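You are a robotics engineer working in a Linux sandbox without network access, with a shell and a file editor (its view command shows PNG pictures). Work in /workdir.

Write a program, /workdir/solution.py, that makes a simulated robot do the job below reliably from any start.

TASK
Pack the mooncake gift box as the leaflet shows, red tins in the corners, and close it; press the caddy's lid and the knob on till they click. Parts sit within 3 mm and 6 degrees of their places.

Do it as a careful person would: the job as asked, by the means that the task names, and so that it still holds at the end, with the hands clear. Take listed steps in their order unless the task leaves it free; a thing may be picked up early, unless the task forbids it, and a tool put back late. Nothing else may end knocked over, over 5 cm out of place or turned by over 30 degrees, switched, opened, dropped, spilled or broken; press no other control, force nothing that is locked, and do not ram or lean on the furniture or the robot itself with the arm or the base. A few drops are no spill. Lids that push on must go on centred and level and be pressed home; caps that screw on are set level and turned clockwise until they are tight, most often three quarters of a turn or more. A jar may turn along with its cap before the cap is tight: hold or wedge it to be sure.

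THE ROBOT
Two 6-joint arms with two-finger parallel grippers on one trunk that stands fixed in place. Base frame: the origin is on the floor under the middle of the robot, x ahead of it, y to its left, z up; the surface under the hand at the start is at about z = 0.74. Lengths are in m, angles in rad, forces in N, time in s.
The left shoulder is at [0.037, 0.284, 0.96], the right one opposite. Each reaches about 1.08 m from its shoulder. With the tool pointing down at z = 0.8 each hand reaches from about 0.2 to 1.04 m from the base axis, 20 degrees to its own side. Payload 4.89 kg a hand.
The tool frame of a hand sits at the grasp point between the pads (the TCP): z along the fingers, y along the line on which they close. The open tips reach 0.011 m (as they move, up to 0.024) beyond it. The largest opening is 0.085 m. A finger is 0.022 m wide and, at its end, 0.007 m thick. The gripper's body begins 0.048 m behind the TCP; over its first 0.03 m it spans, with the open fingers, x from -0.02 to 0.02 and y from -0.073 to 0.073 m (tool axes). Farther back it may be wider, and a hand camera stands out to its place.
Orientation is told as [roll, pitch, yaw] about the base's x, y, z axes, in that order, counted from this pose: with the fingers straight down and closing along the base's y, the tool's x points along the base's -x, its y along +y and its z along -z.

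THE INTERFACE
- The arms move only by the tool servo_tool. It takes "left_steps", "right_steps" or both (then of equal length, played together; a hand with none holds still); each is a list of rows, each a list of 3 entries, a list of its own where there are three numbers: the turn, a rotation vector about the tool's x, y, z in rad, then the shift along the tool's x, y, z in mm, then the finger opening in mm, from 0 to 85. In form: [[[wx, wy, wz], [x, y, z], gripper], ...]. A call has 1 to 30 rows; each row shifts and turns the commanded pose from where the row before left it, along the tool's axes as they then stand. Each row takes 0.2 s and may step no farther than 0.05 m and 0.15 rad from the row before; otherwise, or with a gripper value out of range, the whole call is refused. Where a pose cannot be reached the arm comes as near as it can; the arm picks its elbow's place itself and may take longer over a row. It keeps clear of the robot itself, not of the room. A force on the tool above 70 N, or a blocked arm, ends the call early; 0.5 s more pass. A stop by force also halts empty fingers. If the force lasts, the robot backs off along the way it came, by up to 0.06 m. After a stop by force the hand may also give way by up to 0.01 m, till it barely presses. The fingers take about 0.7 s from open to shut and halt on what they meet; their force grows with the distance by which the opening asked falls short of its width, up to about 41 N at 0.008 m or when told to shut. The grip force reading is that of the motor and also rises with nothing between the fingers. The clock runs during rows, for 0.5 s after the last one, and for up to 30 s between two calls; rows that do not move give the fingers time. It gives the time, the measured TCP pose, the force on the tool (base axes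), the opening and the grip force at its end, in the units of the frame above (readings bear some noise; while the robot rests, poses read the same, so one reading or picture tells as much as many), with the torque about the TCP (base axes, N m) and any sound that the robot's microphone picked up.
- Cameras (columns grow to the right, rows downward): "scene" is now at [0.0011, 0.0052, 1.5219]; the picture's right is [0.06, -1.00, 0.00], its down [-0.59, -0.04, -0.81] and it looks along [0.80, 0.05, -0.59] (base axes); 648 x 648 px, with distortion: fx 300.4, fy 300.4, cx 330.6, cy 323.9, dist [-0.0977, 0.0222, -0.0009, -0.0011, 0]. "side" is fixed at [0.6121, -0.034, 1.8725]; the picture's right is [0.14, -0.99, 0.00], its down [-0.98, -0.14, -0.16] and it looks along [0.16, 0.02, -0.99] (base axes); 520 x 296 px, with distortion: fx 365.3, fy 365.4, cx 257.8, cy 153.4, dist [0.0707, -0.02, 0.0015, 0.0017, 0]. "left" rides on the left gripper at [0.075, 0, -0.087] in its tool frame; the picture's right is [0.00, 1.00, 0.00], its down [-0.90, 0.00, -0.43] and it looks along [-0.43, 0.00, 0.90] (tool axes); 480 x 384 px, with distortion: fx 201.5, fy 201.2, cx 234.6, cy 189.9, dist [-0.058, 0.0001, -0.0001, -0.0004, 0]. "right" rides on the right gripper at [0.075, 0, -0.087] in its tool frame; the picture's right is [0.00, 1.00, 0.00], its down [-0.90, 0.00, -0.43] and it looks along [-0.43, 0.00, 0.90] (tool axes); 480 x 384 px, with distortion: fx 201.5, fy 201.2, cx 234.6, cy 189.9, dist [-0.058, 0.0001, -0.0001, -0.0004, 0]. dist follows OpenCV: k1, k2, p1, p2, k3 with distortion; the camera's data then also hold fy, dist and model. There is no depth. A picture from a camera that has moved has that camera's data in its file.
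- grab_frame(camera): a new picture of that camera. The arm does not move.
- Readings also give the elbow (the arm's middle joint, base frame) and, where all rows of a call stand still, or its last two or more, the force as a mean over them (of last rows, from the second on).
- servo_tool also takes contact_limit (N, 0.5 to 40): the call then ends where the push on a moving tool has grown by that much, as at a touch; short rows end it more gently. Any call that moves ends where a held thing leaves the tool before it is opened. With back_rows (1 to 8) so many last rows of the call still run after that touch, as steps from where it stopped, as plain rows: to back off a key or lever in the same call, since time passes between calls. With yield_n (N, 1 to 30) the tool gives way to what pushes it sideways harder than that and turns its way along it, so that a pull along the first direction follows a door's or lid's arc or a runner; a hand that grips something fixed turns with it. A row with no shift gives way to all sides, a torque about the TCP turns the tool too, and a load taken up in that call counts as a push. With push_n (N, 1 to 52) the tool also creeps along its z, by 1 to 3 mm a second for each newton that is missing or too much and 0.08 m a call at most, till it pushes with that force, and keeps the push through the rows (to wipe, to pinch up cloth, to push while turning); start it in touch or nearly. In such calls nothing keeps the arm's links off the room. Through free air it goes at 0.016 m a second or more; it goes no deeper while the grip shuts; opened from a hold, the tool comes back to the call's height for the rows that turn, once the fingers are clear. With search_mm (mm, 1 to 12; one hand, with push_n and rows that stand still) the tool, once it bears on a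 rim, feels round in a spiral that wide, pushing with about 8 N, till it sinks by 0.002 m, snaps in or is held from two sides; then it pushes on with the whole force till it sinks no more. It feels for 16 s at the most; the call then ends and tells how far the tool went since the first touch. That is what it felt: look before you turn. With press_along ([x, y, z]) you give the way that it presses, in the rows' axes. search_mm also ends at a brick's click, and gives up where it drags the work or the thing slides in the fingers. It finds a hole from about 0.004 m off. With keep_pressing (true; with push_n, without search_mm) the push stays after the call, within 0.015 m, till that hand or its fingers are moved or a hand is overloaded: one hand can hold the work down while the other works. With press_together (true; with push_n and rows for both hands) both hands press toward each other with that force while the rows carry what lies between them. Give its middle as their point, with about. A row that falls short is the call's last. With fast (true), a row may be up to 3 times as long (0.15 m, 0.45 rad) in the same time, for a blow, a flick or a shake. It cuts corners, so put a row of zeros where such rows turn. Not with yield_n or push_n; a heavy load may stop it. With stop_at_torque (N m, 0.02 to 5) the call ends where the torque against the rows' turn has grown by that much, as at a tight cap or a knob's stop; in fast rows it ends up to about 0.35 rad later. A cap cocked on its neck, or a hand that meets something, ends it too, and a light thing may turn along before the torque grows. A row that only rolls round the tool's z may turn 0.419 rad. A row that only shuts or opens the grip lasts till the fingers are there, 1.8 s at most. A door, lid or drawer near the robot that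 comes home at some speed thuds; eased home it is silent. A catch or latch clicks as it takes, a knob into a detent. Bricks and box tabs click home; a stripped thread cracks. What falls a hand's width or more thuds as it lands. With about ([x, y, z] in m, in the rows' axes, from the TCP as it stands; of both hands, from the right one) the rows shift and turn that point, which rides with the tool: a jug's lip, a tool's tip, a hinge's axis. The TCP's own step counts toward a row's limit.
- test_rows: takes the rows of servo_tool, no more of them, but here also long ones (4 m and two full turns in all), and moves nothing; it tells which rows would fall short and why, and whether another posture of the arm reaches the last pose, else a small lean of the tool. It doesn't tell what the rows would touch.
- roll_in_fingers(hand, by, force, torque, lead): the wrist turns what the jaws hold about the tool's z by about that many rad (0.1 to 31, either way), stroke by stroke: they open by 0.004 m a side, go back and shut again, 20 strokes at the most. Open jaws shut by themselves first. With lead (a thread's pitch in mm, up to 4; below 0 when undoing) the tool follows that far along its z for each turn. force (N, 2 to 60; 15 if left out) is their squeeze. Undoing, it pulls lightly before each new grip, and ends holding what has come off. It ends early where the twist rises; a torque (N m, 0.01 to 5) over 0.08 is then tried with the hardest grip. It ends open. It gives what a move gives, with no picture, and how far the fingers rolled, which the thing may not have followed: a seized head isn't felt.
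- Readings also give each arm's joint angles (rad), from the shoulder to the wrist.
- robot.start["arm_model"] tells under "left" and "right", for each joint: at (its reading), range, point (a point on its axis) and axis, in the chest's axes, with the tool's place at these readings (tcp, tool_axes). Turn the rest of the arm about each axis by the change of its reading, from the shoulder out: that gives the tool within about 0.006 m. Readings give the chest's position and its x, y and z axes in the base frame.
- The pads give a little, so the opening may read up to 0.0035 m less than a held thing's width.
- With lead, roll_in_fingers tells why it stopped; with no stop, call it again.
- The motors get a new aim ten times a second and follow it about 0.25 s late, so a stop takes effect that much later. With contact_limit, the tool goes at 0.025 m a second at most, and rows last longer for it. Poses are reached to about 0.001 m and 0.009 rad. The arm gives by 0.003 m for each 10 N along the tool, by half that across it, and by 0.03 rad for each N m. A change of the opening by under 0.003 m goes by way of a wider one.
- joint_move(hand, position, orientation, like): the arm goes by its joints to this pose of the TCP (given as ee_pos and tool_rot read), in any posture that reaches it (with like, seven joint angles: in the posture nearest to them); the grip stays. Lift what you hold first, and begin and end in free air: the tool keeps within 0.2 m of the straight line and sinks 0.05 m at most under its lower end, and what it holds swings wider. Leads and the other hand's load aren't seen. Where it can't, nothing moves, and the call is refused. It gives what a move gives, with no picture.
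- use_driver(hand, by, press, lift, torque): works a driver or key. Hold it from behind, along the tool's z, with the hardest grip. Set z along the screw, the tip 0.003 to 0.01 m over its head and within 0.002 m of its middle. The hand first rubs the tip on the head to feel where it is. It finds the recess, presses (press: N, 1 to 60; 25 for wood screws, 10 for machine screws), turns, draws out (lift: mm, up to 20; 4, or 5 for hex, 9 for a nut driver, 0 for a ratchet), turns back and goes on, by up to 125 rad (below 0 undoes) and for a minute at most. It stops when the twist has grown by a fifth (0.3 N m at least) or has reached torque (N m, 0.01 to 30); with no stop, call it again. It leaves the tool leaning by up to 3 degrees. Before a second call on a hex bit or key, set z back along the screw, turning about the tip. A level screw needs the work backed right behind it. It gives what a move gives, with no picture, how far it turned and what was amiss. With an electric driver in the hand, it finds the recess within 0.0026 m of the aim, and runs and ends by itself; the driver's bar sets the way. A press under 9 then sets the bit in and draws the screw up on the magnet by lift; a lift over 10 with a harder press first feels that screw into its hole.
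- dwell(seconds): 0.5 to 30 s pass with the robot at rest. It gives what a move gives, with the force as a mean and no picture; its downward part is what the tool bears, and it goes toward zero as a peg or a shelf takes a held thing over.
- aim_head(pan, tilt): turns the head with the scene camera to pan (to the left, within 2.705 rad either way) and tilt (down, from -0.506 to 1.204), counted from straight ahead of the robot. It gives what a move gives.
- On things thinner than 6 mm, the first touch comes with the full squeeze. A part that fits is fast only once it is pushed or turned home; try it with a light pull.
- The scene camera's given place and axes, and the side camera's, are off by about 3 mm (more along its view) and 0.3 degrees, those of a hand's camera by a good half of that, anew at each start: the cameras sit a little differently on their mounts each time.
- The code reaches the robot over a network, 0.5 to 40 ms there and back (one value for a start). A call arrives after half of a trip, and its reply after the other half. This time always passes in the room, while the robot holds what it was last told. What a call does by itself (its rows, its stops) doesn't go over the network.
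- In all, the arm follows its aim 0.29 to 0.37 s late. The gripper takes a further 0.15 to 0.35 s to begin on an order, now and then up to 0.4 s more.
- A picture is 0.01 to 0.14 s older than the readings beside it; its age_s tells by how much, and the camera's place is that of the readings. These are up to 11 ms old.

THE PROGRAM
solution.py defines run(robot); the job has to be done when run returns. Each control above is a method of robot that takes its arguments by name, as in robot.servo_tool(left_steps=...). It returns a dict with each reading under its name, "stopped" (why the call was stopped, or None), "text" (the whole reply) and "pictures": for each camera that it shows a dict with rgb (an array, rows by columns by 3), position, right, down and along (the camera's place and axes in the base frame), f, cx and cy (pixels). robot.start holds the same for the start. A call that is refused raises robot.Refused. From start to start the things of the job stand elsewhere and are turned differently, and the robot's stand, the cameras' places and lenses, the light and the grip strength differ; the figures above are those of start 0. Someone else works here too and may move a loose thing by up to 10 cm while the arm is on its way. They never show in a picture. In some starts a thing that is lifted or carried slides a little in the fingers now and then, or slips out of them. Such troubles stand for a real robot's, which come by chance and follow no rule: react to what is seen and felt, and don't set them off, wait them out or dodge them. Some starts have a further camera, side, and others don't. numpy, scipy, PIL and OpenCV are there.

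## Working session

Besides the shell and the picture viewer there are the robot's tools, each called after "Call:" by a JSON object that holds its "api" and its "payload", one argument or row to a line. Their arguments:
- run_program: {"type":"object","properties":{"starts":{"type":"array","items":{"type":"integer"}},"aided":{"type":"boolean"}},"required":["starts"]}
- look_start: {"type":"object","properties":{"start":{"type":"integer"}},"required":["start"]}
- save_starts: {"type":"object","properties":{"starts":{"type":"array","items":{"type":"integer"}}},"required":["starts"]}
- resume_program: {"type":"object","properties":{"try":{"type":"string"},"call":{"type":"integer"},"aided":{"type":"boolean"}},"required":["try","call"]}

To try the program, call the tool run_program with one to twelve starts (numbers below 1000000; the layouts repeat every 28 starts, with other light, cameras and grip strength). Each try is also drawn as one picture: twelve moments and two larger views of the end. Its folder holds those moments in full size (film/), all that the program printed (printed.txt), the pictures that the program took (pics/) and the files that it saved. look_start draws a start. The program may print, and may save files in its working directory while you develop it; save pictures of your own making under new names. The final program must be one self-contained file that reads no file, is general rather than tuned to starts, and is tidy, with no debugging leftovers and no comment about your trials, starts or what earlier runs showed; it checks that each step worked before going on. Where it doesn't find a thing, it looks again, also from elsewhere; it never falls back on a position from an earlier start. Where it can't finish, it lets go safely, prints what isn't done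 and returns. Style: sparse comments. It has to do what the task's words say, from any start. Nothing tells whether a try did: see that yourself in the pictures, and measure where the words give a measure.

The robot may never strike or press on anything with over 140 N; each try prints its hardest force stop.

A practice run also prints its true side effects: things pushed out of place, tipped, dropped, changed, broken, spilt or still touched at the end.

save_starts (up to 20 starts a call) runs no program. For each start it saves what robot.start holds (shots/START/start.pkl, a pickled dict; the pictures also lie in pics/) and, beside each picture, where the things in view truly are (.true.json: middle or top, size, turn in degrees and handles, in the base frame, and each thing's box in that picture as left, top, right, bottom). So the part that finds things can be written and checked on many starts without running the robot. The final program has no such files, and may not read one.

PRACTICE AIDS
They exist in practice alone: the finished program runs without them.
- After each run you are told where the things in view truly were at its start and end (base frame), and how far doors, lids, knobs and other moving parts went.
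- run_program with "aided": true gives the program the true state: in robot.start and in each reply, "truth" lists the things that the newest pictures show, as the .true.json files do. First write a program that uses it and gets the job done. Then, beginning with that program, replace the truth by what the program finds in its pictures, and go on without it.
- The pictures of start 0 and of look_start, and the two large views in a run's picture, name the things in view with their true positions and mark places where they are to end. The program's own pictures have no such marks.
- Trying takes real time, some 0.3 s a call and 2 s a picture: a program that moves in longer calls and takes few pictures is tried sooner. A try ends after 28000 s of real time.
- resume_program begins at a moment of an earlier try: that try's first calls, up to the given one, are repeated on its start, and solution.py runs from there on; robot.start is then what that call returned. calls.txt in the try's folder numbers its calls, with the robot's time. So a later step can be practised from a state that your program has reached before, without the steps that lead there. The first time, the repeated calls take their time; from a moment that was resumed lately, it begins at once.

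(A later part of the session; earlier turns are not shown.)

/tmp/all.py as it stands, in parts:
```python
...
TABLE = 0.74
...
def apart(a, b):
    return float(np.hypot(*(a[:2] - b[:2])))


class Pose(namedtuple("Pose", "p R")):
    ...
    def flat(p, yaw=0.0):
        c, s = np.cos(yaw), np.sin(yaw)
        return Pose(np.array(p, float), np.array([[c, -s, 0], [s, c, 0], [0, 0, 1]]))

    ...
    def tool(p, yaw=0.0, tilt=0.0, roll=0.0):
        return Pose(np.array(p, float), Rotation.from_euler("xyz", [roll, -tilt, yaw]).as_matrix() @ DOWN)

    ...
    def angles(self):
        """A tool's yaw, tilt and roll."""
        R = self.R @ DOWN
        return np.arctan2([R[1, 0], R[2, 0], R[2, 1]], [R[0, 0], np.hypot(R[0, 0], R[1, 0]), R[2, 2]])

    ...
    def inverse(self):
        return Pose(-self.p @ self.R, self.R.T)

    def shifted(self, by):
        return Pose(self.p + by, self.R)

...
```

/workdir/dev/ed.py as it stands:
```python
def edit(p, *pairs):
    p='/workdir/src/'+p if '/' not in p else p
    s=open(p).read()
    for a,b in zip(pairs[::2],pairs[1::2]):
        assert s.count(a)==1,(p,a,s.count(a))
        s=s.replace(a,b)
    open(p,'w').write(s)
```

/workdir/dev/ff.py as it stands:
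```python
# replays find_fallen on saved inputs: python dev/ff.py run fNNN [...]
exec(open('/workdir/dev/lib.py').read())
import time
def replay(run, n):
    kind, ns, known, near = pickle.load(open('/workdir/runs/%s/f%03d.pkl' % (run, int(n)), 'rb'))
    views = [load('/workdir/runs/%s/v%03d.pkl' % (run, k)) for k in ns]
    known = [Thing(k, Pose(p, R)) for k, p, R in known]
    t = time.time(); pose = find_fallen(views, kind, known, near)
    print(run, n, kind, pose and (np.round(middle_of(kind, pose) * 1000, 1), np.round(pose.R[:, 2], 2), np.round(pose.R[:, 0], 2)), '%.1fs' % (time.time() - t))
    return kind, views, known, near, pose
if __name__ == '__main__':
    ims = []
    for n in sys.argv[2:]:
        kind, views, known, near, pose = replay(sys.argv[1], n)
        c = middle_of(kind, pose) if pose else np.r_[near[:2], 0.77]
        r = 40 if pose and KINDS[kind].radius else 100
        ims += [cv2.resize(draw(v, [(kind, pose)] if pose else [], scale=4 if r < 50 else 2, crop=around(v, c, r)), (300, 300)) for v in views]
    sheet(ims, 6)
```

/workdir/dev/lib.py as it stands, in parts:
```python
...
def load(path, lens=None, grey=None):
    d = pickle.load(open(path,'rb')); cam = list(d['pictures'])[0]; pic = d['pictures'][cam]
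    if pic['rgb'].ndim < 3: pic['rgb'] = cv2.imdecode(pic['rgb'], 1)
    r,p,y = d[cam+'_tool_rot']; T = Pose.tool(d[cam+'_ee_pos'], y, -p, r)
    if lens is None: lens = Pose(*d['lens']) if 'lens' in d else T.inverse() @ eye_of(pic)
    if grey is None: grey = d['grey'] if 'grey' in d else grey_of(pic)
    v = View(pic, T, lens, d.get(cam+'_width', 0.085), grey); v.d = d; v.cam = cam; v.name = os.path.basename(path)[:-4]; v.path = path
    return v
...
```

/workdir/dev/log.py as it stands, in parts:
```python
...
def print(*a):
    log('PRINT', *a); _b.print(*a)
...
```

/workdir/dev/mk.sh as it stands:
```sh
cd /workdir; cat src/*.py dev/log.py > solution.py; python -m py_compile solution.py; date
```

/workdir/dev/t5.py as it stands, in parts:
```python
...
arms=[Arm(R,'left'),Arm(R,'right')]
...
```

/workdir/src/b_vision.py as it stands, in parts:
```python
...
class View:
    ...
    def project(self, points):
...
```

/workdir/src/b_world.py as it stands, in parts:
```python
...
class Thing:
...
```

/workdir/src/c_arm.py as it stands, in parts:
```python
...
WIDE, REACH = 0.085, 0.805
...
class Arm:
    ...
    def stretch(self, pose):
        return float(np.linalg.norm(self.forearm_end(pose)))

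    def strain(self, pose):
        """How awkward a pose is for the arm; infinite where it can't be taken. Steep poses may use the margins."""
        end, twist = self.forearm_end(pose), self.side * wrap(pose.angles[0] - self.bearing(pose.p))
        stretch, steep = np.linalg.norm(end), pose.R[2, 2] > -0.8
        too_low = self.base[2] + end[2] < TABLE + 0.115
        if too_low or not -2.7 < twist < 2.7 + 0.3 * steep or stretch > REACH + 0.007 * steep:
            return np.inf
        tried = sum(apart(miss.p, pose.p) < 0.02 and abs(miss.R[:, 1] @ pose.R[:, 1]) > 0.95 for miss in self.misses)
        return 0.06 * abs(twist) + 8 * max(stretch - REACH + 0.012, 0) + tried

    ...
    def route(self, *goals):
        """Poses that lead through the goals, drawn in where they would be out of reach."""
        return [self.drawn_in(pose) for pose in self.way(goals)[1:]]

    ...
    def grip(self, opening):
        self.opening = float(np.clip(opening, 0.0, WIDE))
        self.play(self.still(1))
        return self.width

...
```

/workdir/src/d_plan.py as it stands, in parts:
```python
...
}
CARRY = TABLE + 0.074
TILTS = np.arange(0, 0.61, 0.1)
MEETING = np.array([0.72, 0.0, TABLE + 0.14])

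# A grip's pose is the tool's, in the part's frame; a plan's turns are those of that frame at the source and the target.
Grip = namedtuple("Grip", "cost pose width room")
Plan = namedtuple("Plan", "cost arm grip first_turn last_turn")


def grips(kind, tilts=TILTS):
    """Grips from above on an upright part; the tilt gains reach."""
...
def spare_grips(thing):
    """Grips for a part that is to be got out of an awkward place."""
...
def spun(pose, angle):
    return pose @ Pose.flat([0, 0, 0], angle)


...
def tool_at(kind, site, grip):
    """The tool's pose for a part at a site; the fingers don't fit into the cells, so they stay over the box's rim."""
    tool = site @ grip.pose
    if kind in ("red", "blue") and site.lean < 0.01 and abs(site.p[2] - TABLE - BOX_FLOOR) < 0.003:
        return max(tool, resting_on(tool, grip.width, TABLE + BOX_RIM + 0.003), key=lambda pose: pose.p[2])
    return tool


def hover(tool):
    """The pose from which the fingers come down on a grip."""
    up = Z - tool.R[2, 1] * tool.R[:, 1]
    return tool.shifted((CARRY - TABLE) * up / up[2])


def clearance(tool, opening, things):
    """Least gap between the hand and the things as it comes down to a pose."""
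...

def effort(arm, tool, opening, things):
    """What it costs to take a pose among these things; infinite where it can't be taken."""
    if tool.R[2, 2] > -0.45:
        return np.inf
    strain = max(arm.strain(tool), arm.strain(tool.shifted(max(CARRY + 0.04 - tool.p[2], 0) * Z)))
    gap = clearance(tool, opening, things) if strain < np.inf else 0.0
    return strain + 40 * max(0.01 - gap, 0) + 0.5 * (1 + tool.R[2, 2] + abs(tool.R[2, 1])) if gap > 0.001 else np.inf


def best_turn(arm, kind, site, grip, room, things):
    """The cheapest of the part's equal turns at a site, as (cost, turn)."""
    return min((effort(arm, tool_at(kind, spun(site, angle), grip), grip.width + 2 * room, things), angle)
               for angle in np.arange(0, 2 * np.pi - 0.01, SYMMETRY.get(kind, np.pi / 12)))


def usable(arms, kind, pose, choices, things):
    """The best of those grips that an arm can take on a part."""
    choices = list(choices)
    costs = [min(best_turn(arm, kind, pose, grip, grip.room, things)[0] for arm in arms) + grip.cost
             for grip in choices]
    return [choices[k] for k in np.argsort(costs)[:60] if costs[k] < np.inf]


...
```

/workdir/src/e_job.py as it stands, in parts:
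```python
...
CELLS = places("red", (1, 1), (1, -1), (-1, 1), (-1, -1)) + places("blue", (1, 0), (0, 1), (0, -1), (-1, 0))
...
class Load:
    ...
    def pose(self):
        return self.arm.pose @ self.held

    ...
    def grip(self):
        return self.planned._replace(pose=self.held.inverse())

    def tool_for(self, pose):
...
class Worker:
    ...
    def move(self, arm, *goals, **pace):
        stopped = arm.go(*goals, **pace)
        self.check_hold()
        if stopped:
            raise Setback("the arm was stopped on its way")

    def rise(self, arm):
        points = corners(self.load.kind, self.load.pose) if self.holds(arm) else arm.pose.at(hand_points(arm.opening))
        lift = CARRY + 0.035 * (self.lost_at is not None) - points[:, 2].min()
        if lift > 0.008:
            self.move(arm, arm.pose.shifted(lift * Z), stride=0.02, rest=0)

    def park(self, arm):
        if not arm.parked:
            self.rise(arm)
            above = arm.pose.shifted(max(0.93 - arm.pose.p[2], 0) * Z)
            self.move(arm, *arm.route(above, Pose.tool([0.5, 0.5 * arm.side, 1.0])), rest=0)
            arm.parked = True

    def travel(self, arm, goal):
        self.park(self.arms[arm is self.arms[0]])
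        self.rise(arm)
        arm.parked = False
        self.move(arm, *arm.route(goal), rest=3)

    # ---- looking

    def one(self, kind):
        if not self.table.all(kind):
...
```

```bash
cd /workdir && cat > dev/u6.py <<'E'
exec(open('/workdir/dev/lib.py').read())
from scipy.optimize import least_squares
a=load('/workdir/runs/049_start16/v090.pkl'); b=load('/workdir/runs/049_start16/v091.pkl')
def on_table(v,uv):
    return least_squares(lambda p:v.project(np.r_[p,TABLE])-uv,[1.05,-0.25]).x
for v,bot,top in ((a,(252,130),(195,400)),(b,(262,160),(255,390))):
    p=on_table(v,np.array(bot)/1.5); h=least_squares(lambda z:v.project(np.r_[p,z])-np.array(top)/1.5,[0.8])
    print(p,h.x,h.fun)
print(on_table(a,np.array([268,275])/1.5),on_table(b,np.array([352,262])/1.5),on_table(b,np.array([28,228])/1.5))
print('leaflet',on_table(a,np.array([485,273])/1.5),on_table(a,np.array([712,130])/1.5))
E
python dev/u6.py
python - <<'E'
import cv2, glob, numpy as np
fs=[]
for s in range(0,21):
    c=sorted(glob.glob(f'/workdir/runs/*_start{s}/film/00_0s.png'))
    if c: fs.append((s,c[-1]))
ims=[]
for s,f in fs:
    im=cv2.imread(f); h,w=im.shape[:2]
    im=cv2.resize(im,(648,648))[200:480,100:600]; im=cv2.resize(im,None,fx=0.9,fy=0.9)
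    cv2.putText(im,str(s),(5,20),0,0.7,(0,255,255),2); ims.append(im)
while len(ims)%4: ims.append(ims[0]*0)
cv2.imwrite('/workdir/pics/lay.png',np.vstack([np.hstack(ims[i:i+4]) for i in range(0,len(ims),4)]))
E
```

```text
[ 1.091  -0.2682] [0.8725] [1.6927 0.2978]
[ 1.093  -0.2696] [0.8679] [-12.7533  -1.257 ]
[ 1.2644 -0.2564] [ 1.2577 -0.2571] [ 1.1055 -0.5132]
leaflet [ 1.2021 -0.0424] [ 1.0152 -0.0276]
```

View /workdir/pics/lay.png

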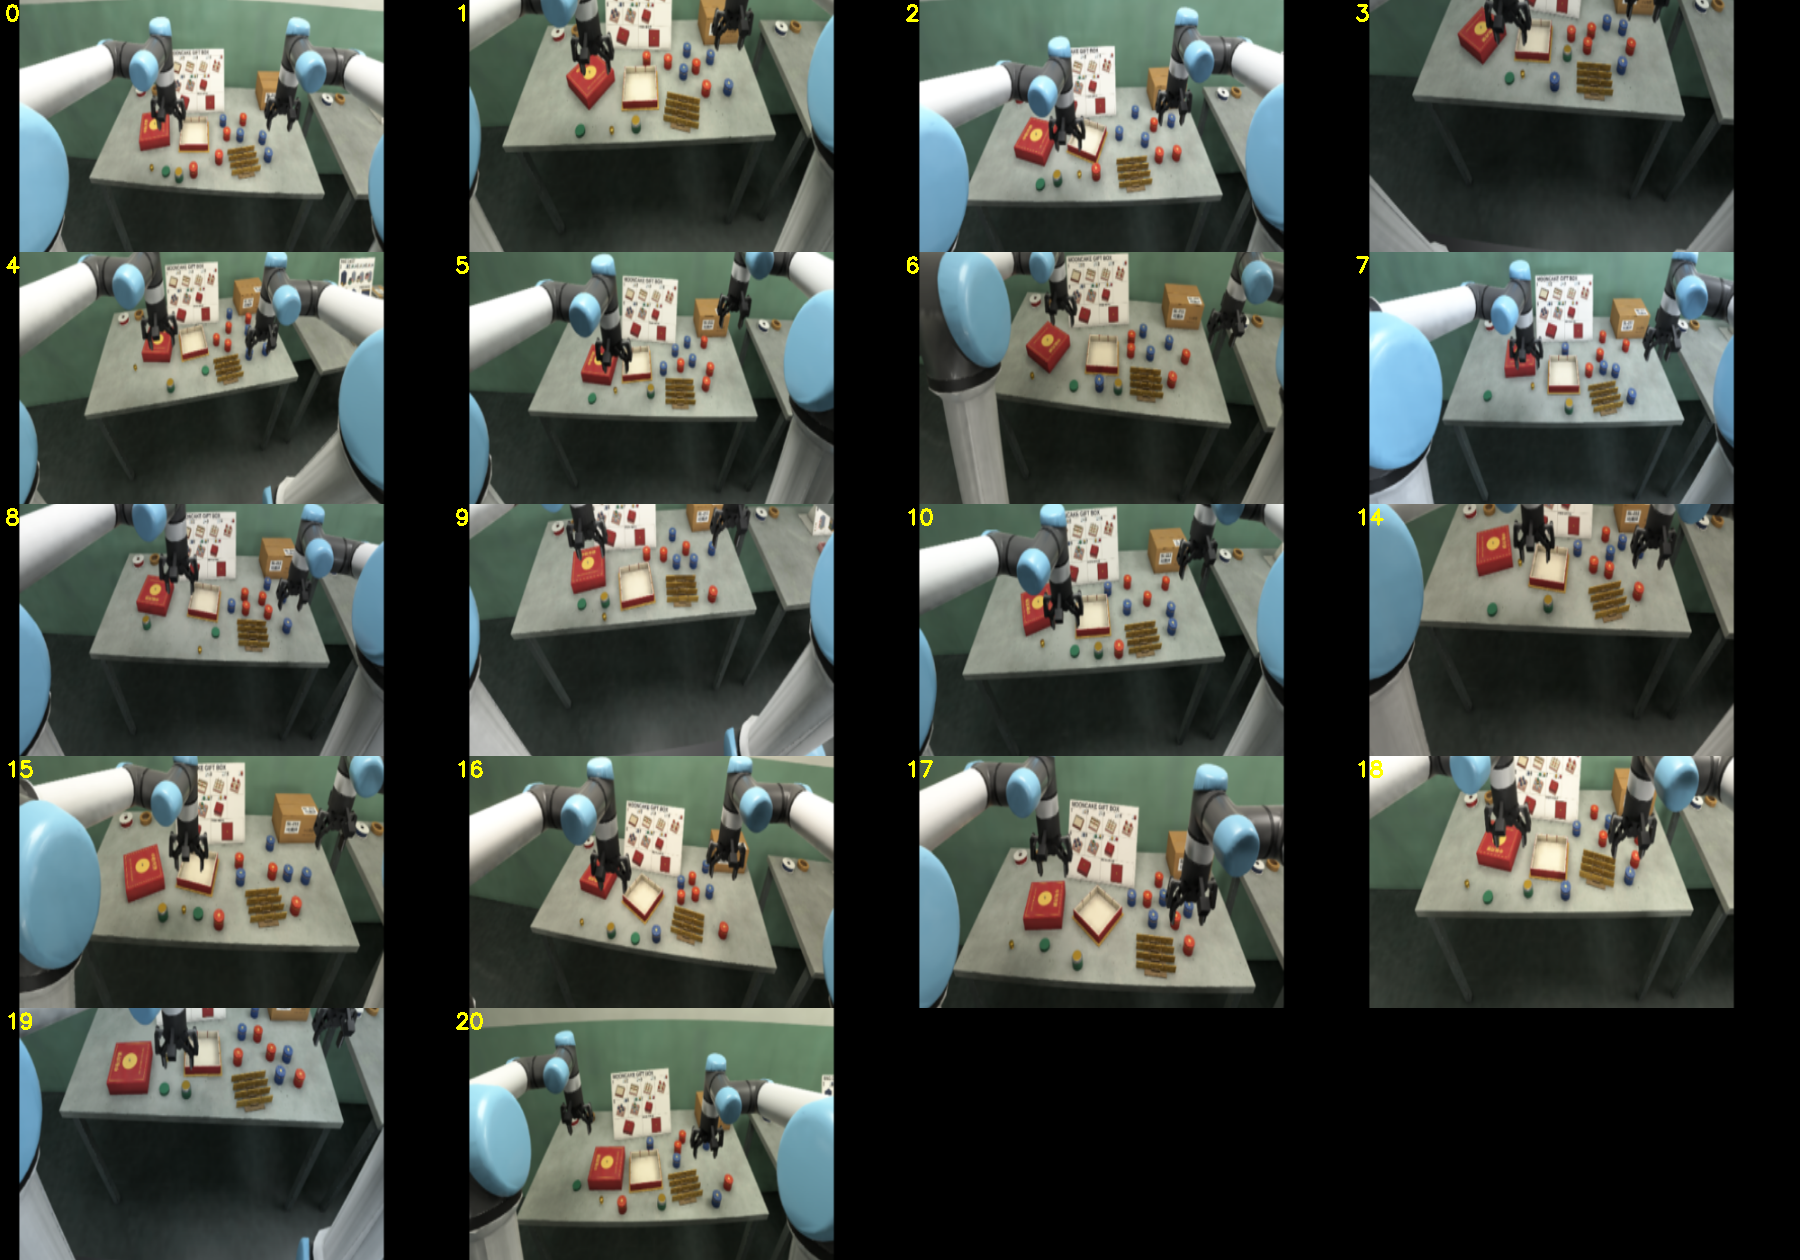

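```bash
cd /workdir && python - <<'E'
exec(open('/workdir/dev/ed.py').read())
edit('d_plan.py',
'''CARRY = TABLE + 0.074
''','''CARRY = TABLE + 0.074
# Behind this line the leaflet and other tall things may stand.
BACK = 0.99
''',
'''    return tool.shifted((CARRY - TABLE) * up / up[2])
''','''    return tool.shifted((CARRY - TABLE + 0.035 * (tool.p[0] > BACK)) * up / up[2])
''')
edit('e_job.py',
'''    def travel(self, arm, goal):
        self.park(self.arms[arm is self.arms[0]])
        self.rise(arm)
        arm.parked = False
        self.move(arm, *arm.route(goal), rest=3)
''','''    def travel(self, arm, goal):
        """Goes to a pose with the other arm out of the way; the table's back is entered and left straight."""
        self.park(self.arms[arm is self.arms[0]])
        self.rise(arm)
        arm.parked = False
        ends = (arm.pose, goal) if apart(arm.pose.p, goal.p) > 0.08 else ()
        gates = [end.shifted((BACK - 0.04 - end.p[0]) * X) for end in ends if end.p[0] > BACK]
        self.move(arm, *arm.route(*gates, goal), rest=3)
''')
E
cat > dev/u7.py <<'E'
exec(open('/workdir/dev/t5.py').read().split("for run,n,slot")[0])
for y in (-0.5,-0.42,-0.34,-0.28,-0.22,-0.16,-0.1,0.0):
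    row=[]
    for x in (1.06,1.08,1.10,1.12,1.13,1.14,1.15):
        th=Thing('blue',Pose.flat([x,y,TABLE]))
        u=usable(arms,'blue',th.pose,[*grips('blue'),*spare_grips(th)],[])
        s='--'
        if u:
            g=u[0]; c,a=best_turn(arms[1],'blue',th.pose,g,g.room,[])
            if c==np.inf: s='L'
            else:
                t=tool_at('blue',spun(th.pose,a),g); s='%d/%.1f/%.3f/%.3f'%(len(u),t.angles[1],arms[1].stretch(t),arms[1].stretch(hover(t)))
        row.append('%-22s'%s)
    print('%5.2f'%y,*row)
E
python dev/u7.py
```

```text
-0.50 20/0.5/0.784/0.790     19/0.6/0.788/0.791     18/0.7/0.795/0.795     14/0.7/0.810/0.810     7/0.8/0.809/0.806      2/0.9/0.812/0.805      --                    
-0.42 21/0.4/0.799/0.808     20/0.5/0.801/0.807     19/0.6/0.805/0.808     17/0.7/0.812/0.812     11/0.8/0.811/0.808     3/0.9/0.809/0.802      --                    
-0.34 20/0.5/0.784/0.790     19/0.6/0.788/0.791     18/0.7/0.796/0.796     16/0.7/0.811/0.811     10/0.8/0.810/0.807     2/0.9/0.809/0.802      --                    
-0.28 20/0.5/0.791/0.797     19/0.6/0.795/0.798     18/0.7/0.802/0.802     9/0.8/0.811/0.808      3/0.8/0.812/0.809      --                     --                    
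-0.22 20/0.5/0.801/0.806     19/0.6/0.804/0.807     16/0.7/0.811/0.811     4/0.8/0.811/0.808      --                     --                     --                    
-0.16 19/0.6/0.798/0.801     18/0.7/0.804/0.805     9/0.8/0.808/0.805      --                     --                     --                     --                    
-0.10 18/0.7/0.802/0.802     11/0.8/0.811/0.807     --                     --                     --                     --                     --                    
 0.00 1/0.9/0.810/0.803      --                     --                     --                     --                     --                     --                    
```

```bash
cd /workdir && sh dev/mk.sh && python -c "import ast;ast.parse(open('solution.py').read())"
```

```text
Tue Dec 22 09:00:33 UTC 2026
```

Call:
{"api": "run_program", "payload": {
  "starts": [44,47]
}}

```text
start 44: the program ran to its end; ended at 908 s after 504 calls; force stops 0; side effects: none; picture: runs/050_start44/film.png
truly, at the start (base frame, m): 
truly, at the end (base frame, m): mooncake box base middle [0.842, 0.201, 0.758], turned -120.0 degrees; slotted card divider middle [0.857, 0.226, 0.761], turned -30.0 degrees; slotted card divider middle [0.828, 0.176, 0.761], turned -30.0 degrees; slotted card divider middle [0.867, 0.187, 0.761], turned 60.0 degrees; slotted card divider middle [0.817, 0.215, 0.761], turned 60.0 degrees; lotus mooncake tin middle [0.821, 0.28, 0.769], turned -60.0 degrees; lotus mooncake tin middle [0.765, 0.18, 0.769], turned -100.0 degrees; lotus mooncake tin middle [0.862, 0.123, 0.769], turned 9.0 degrees; lotus mooncake tin middle [0.919, 0.222, 0.769], turned 102.0 degrees; bean mooncake tin middle [0.891, 0.172, 0.769], turned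 -142.0 degrees; bean mooncake tin middle [0.792, 0.229, 0.769], turned 19.0 degrees; bean mooncake tin middle [0.872, 0.251, 0.769], turned 125.0 degrees; bean mooncake tin middle [0.813, 0.151, 0.769], turned -136.0 degrees; tea caddy middle [0.842, 0.2, 0.767], turned -75.0 degrees; mooncake box lid middle [0.841, 0.202, 0.775], turned 60.0 degrees; tea caddy lid middle [0.842, 0.2, 0.785], turned -17.0 degrees
Setback: the fingers missed the blue tin.
Setback: the blue tin had to be brought within reach first.
Setback: the box lid has moved.
The box is packed and closed.

start 47: the program ran to its end; ended at 862 s after 479 calls; force stops 0; side effects: none; picture: runs/050_start47/film.png
truly, at the start (base frame, m): 
truly, at the end (base frame, m): mooncake box base middle [0.864, 0.044, 0.758], turned -176.0 degrees; slotted card divider middle [0.863, 0.073, 0.761], turned 3.0 degrees; slotted card divider middle [0.866, 0.015, 0.761], turned 3.0 degrees; slotted card divider middle [0.893, 0.046, 0.761], turned -86.0 degrees; slotted card divider middle [0.836, 0.043, 0.761], turned -86.0 degrees; lotus mooncake tin middle [0.924, -0.009, 0.769], turned 94.0 degrees; lotus mooncake tin middle [0.811, -0.017, 0.769], turned -176.0 degrees; lotus mooncake tin middle [0.918, 0.105, 0.769], turned -7.0 degrees; lotus mooncake tin middle [0.804, 0.097, 0.769], turned -50.0 degrees; bean mooncake tin middle [0.921, 0.048, 0.769], turned -17.0 degrees; bean mooncake tin middle [0.861, 0.101, 0.769], turned 152.0 degrees; bean mooncake tin middle [0.808, 0.041, 0.769], turned 170.0 degrees; bean mooncake tin middle [0.867, -0.013, 0.769], turned -30.0 degrees; tea caddy middle [0.864, 0.044, 0.767], turned -56.0 degrees; mooncake box lid middle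 [0.863, 0.045, 0.775], turned 4.0 degrees; tea caddy lid middle [0.864, 0.044, 0.785], turned -21.0 degrees
Setback: the blue tin can't be brought to its place in this grip.
Setback: the blue tin can't be brought to its place in this grip.
Setback: the blue tin can't be brought to its place in this grip.
Setback: the blue tin had to be brought within reach first.
The box is packed and closed.
```

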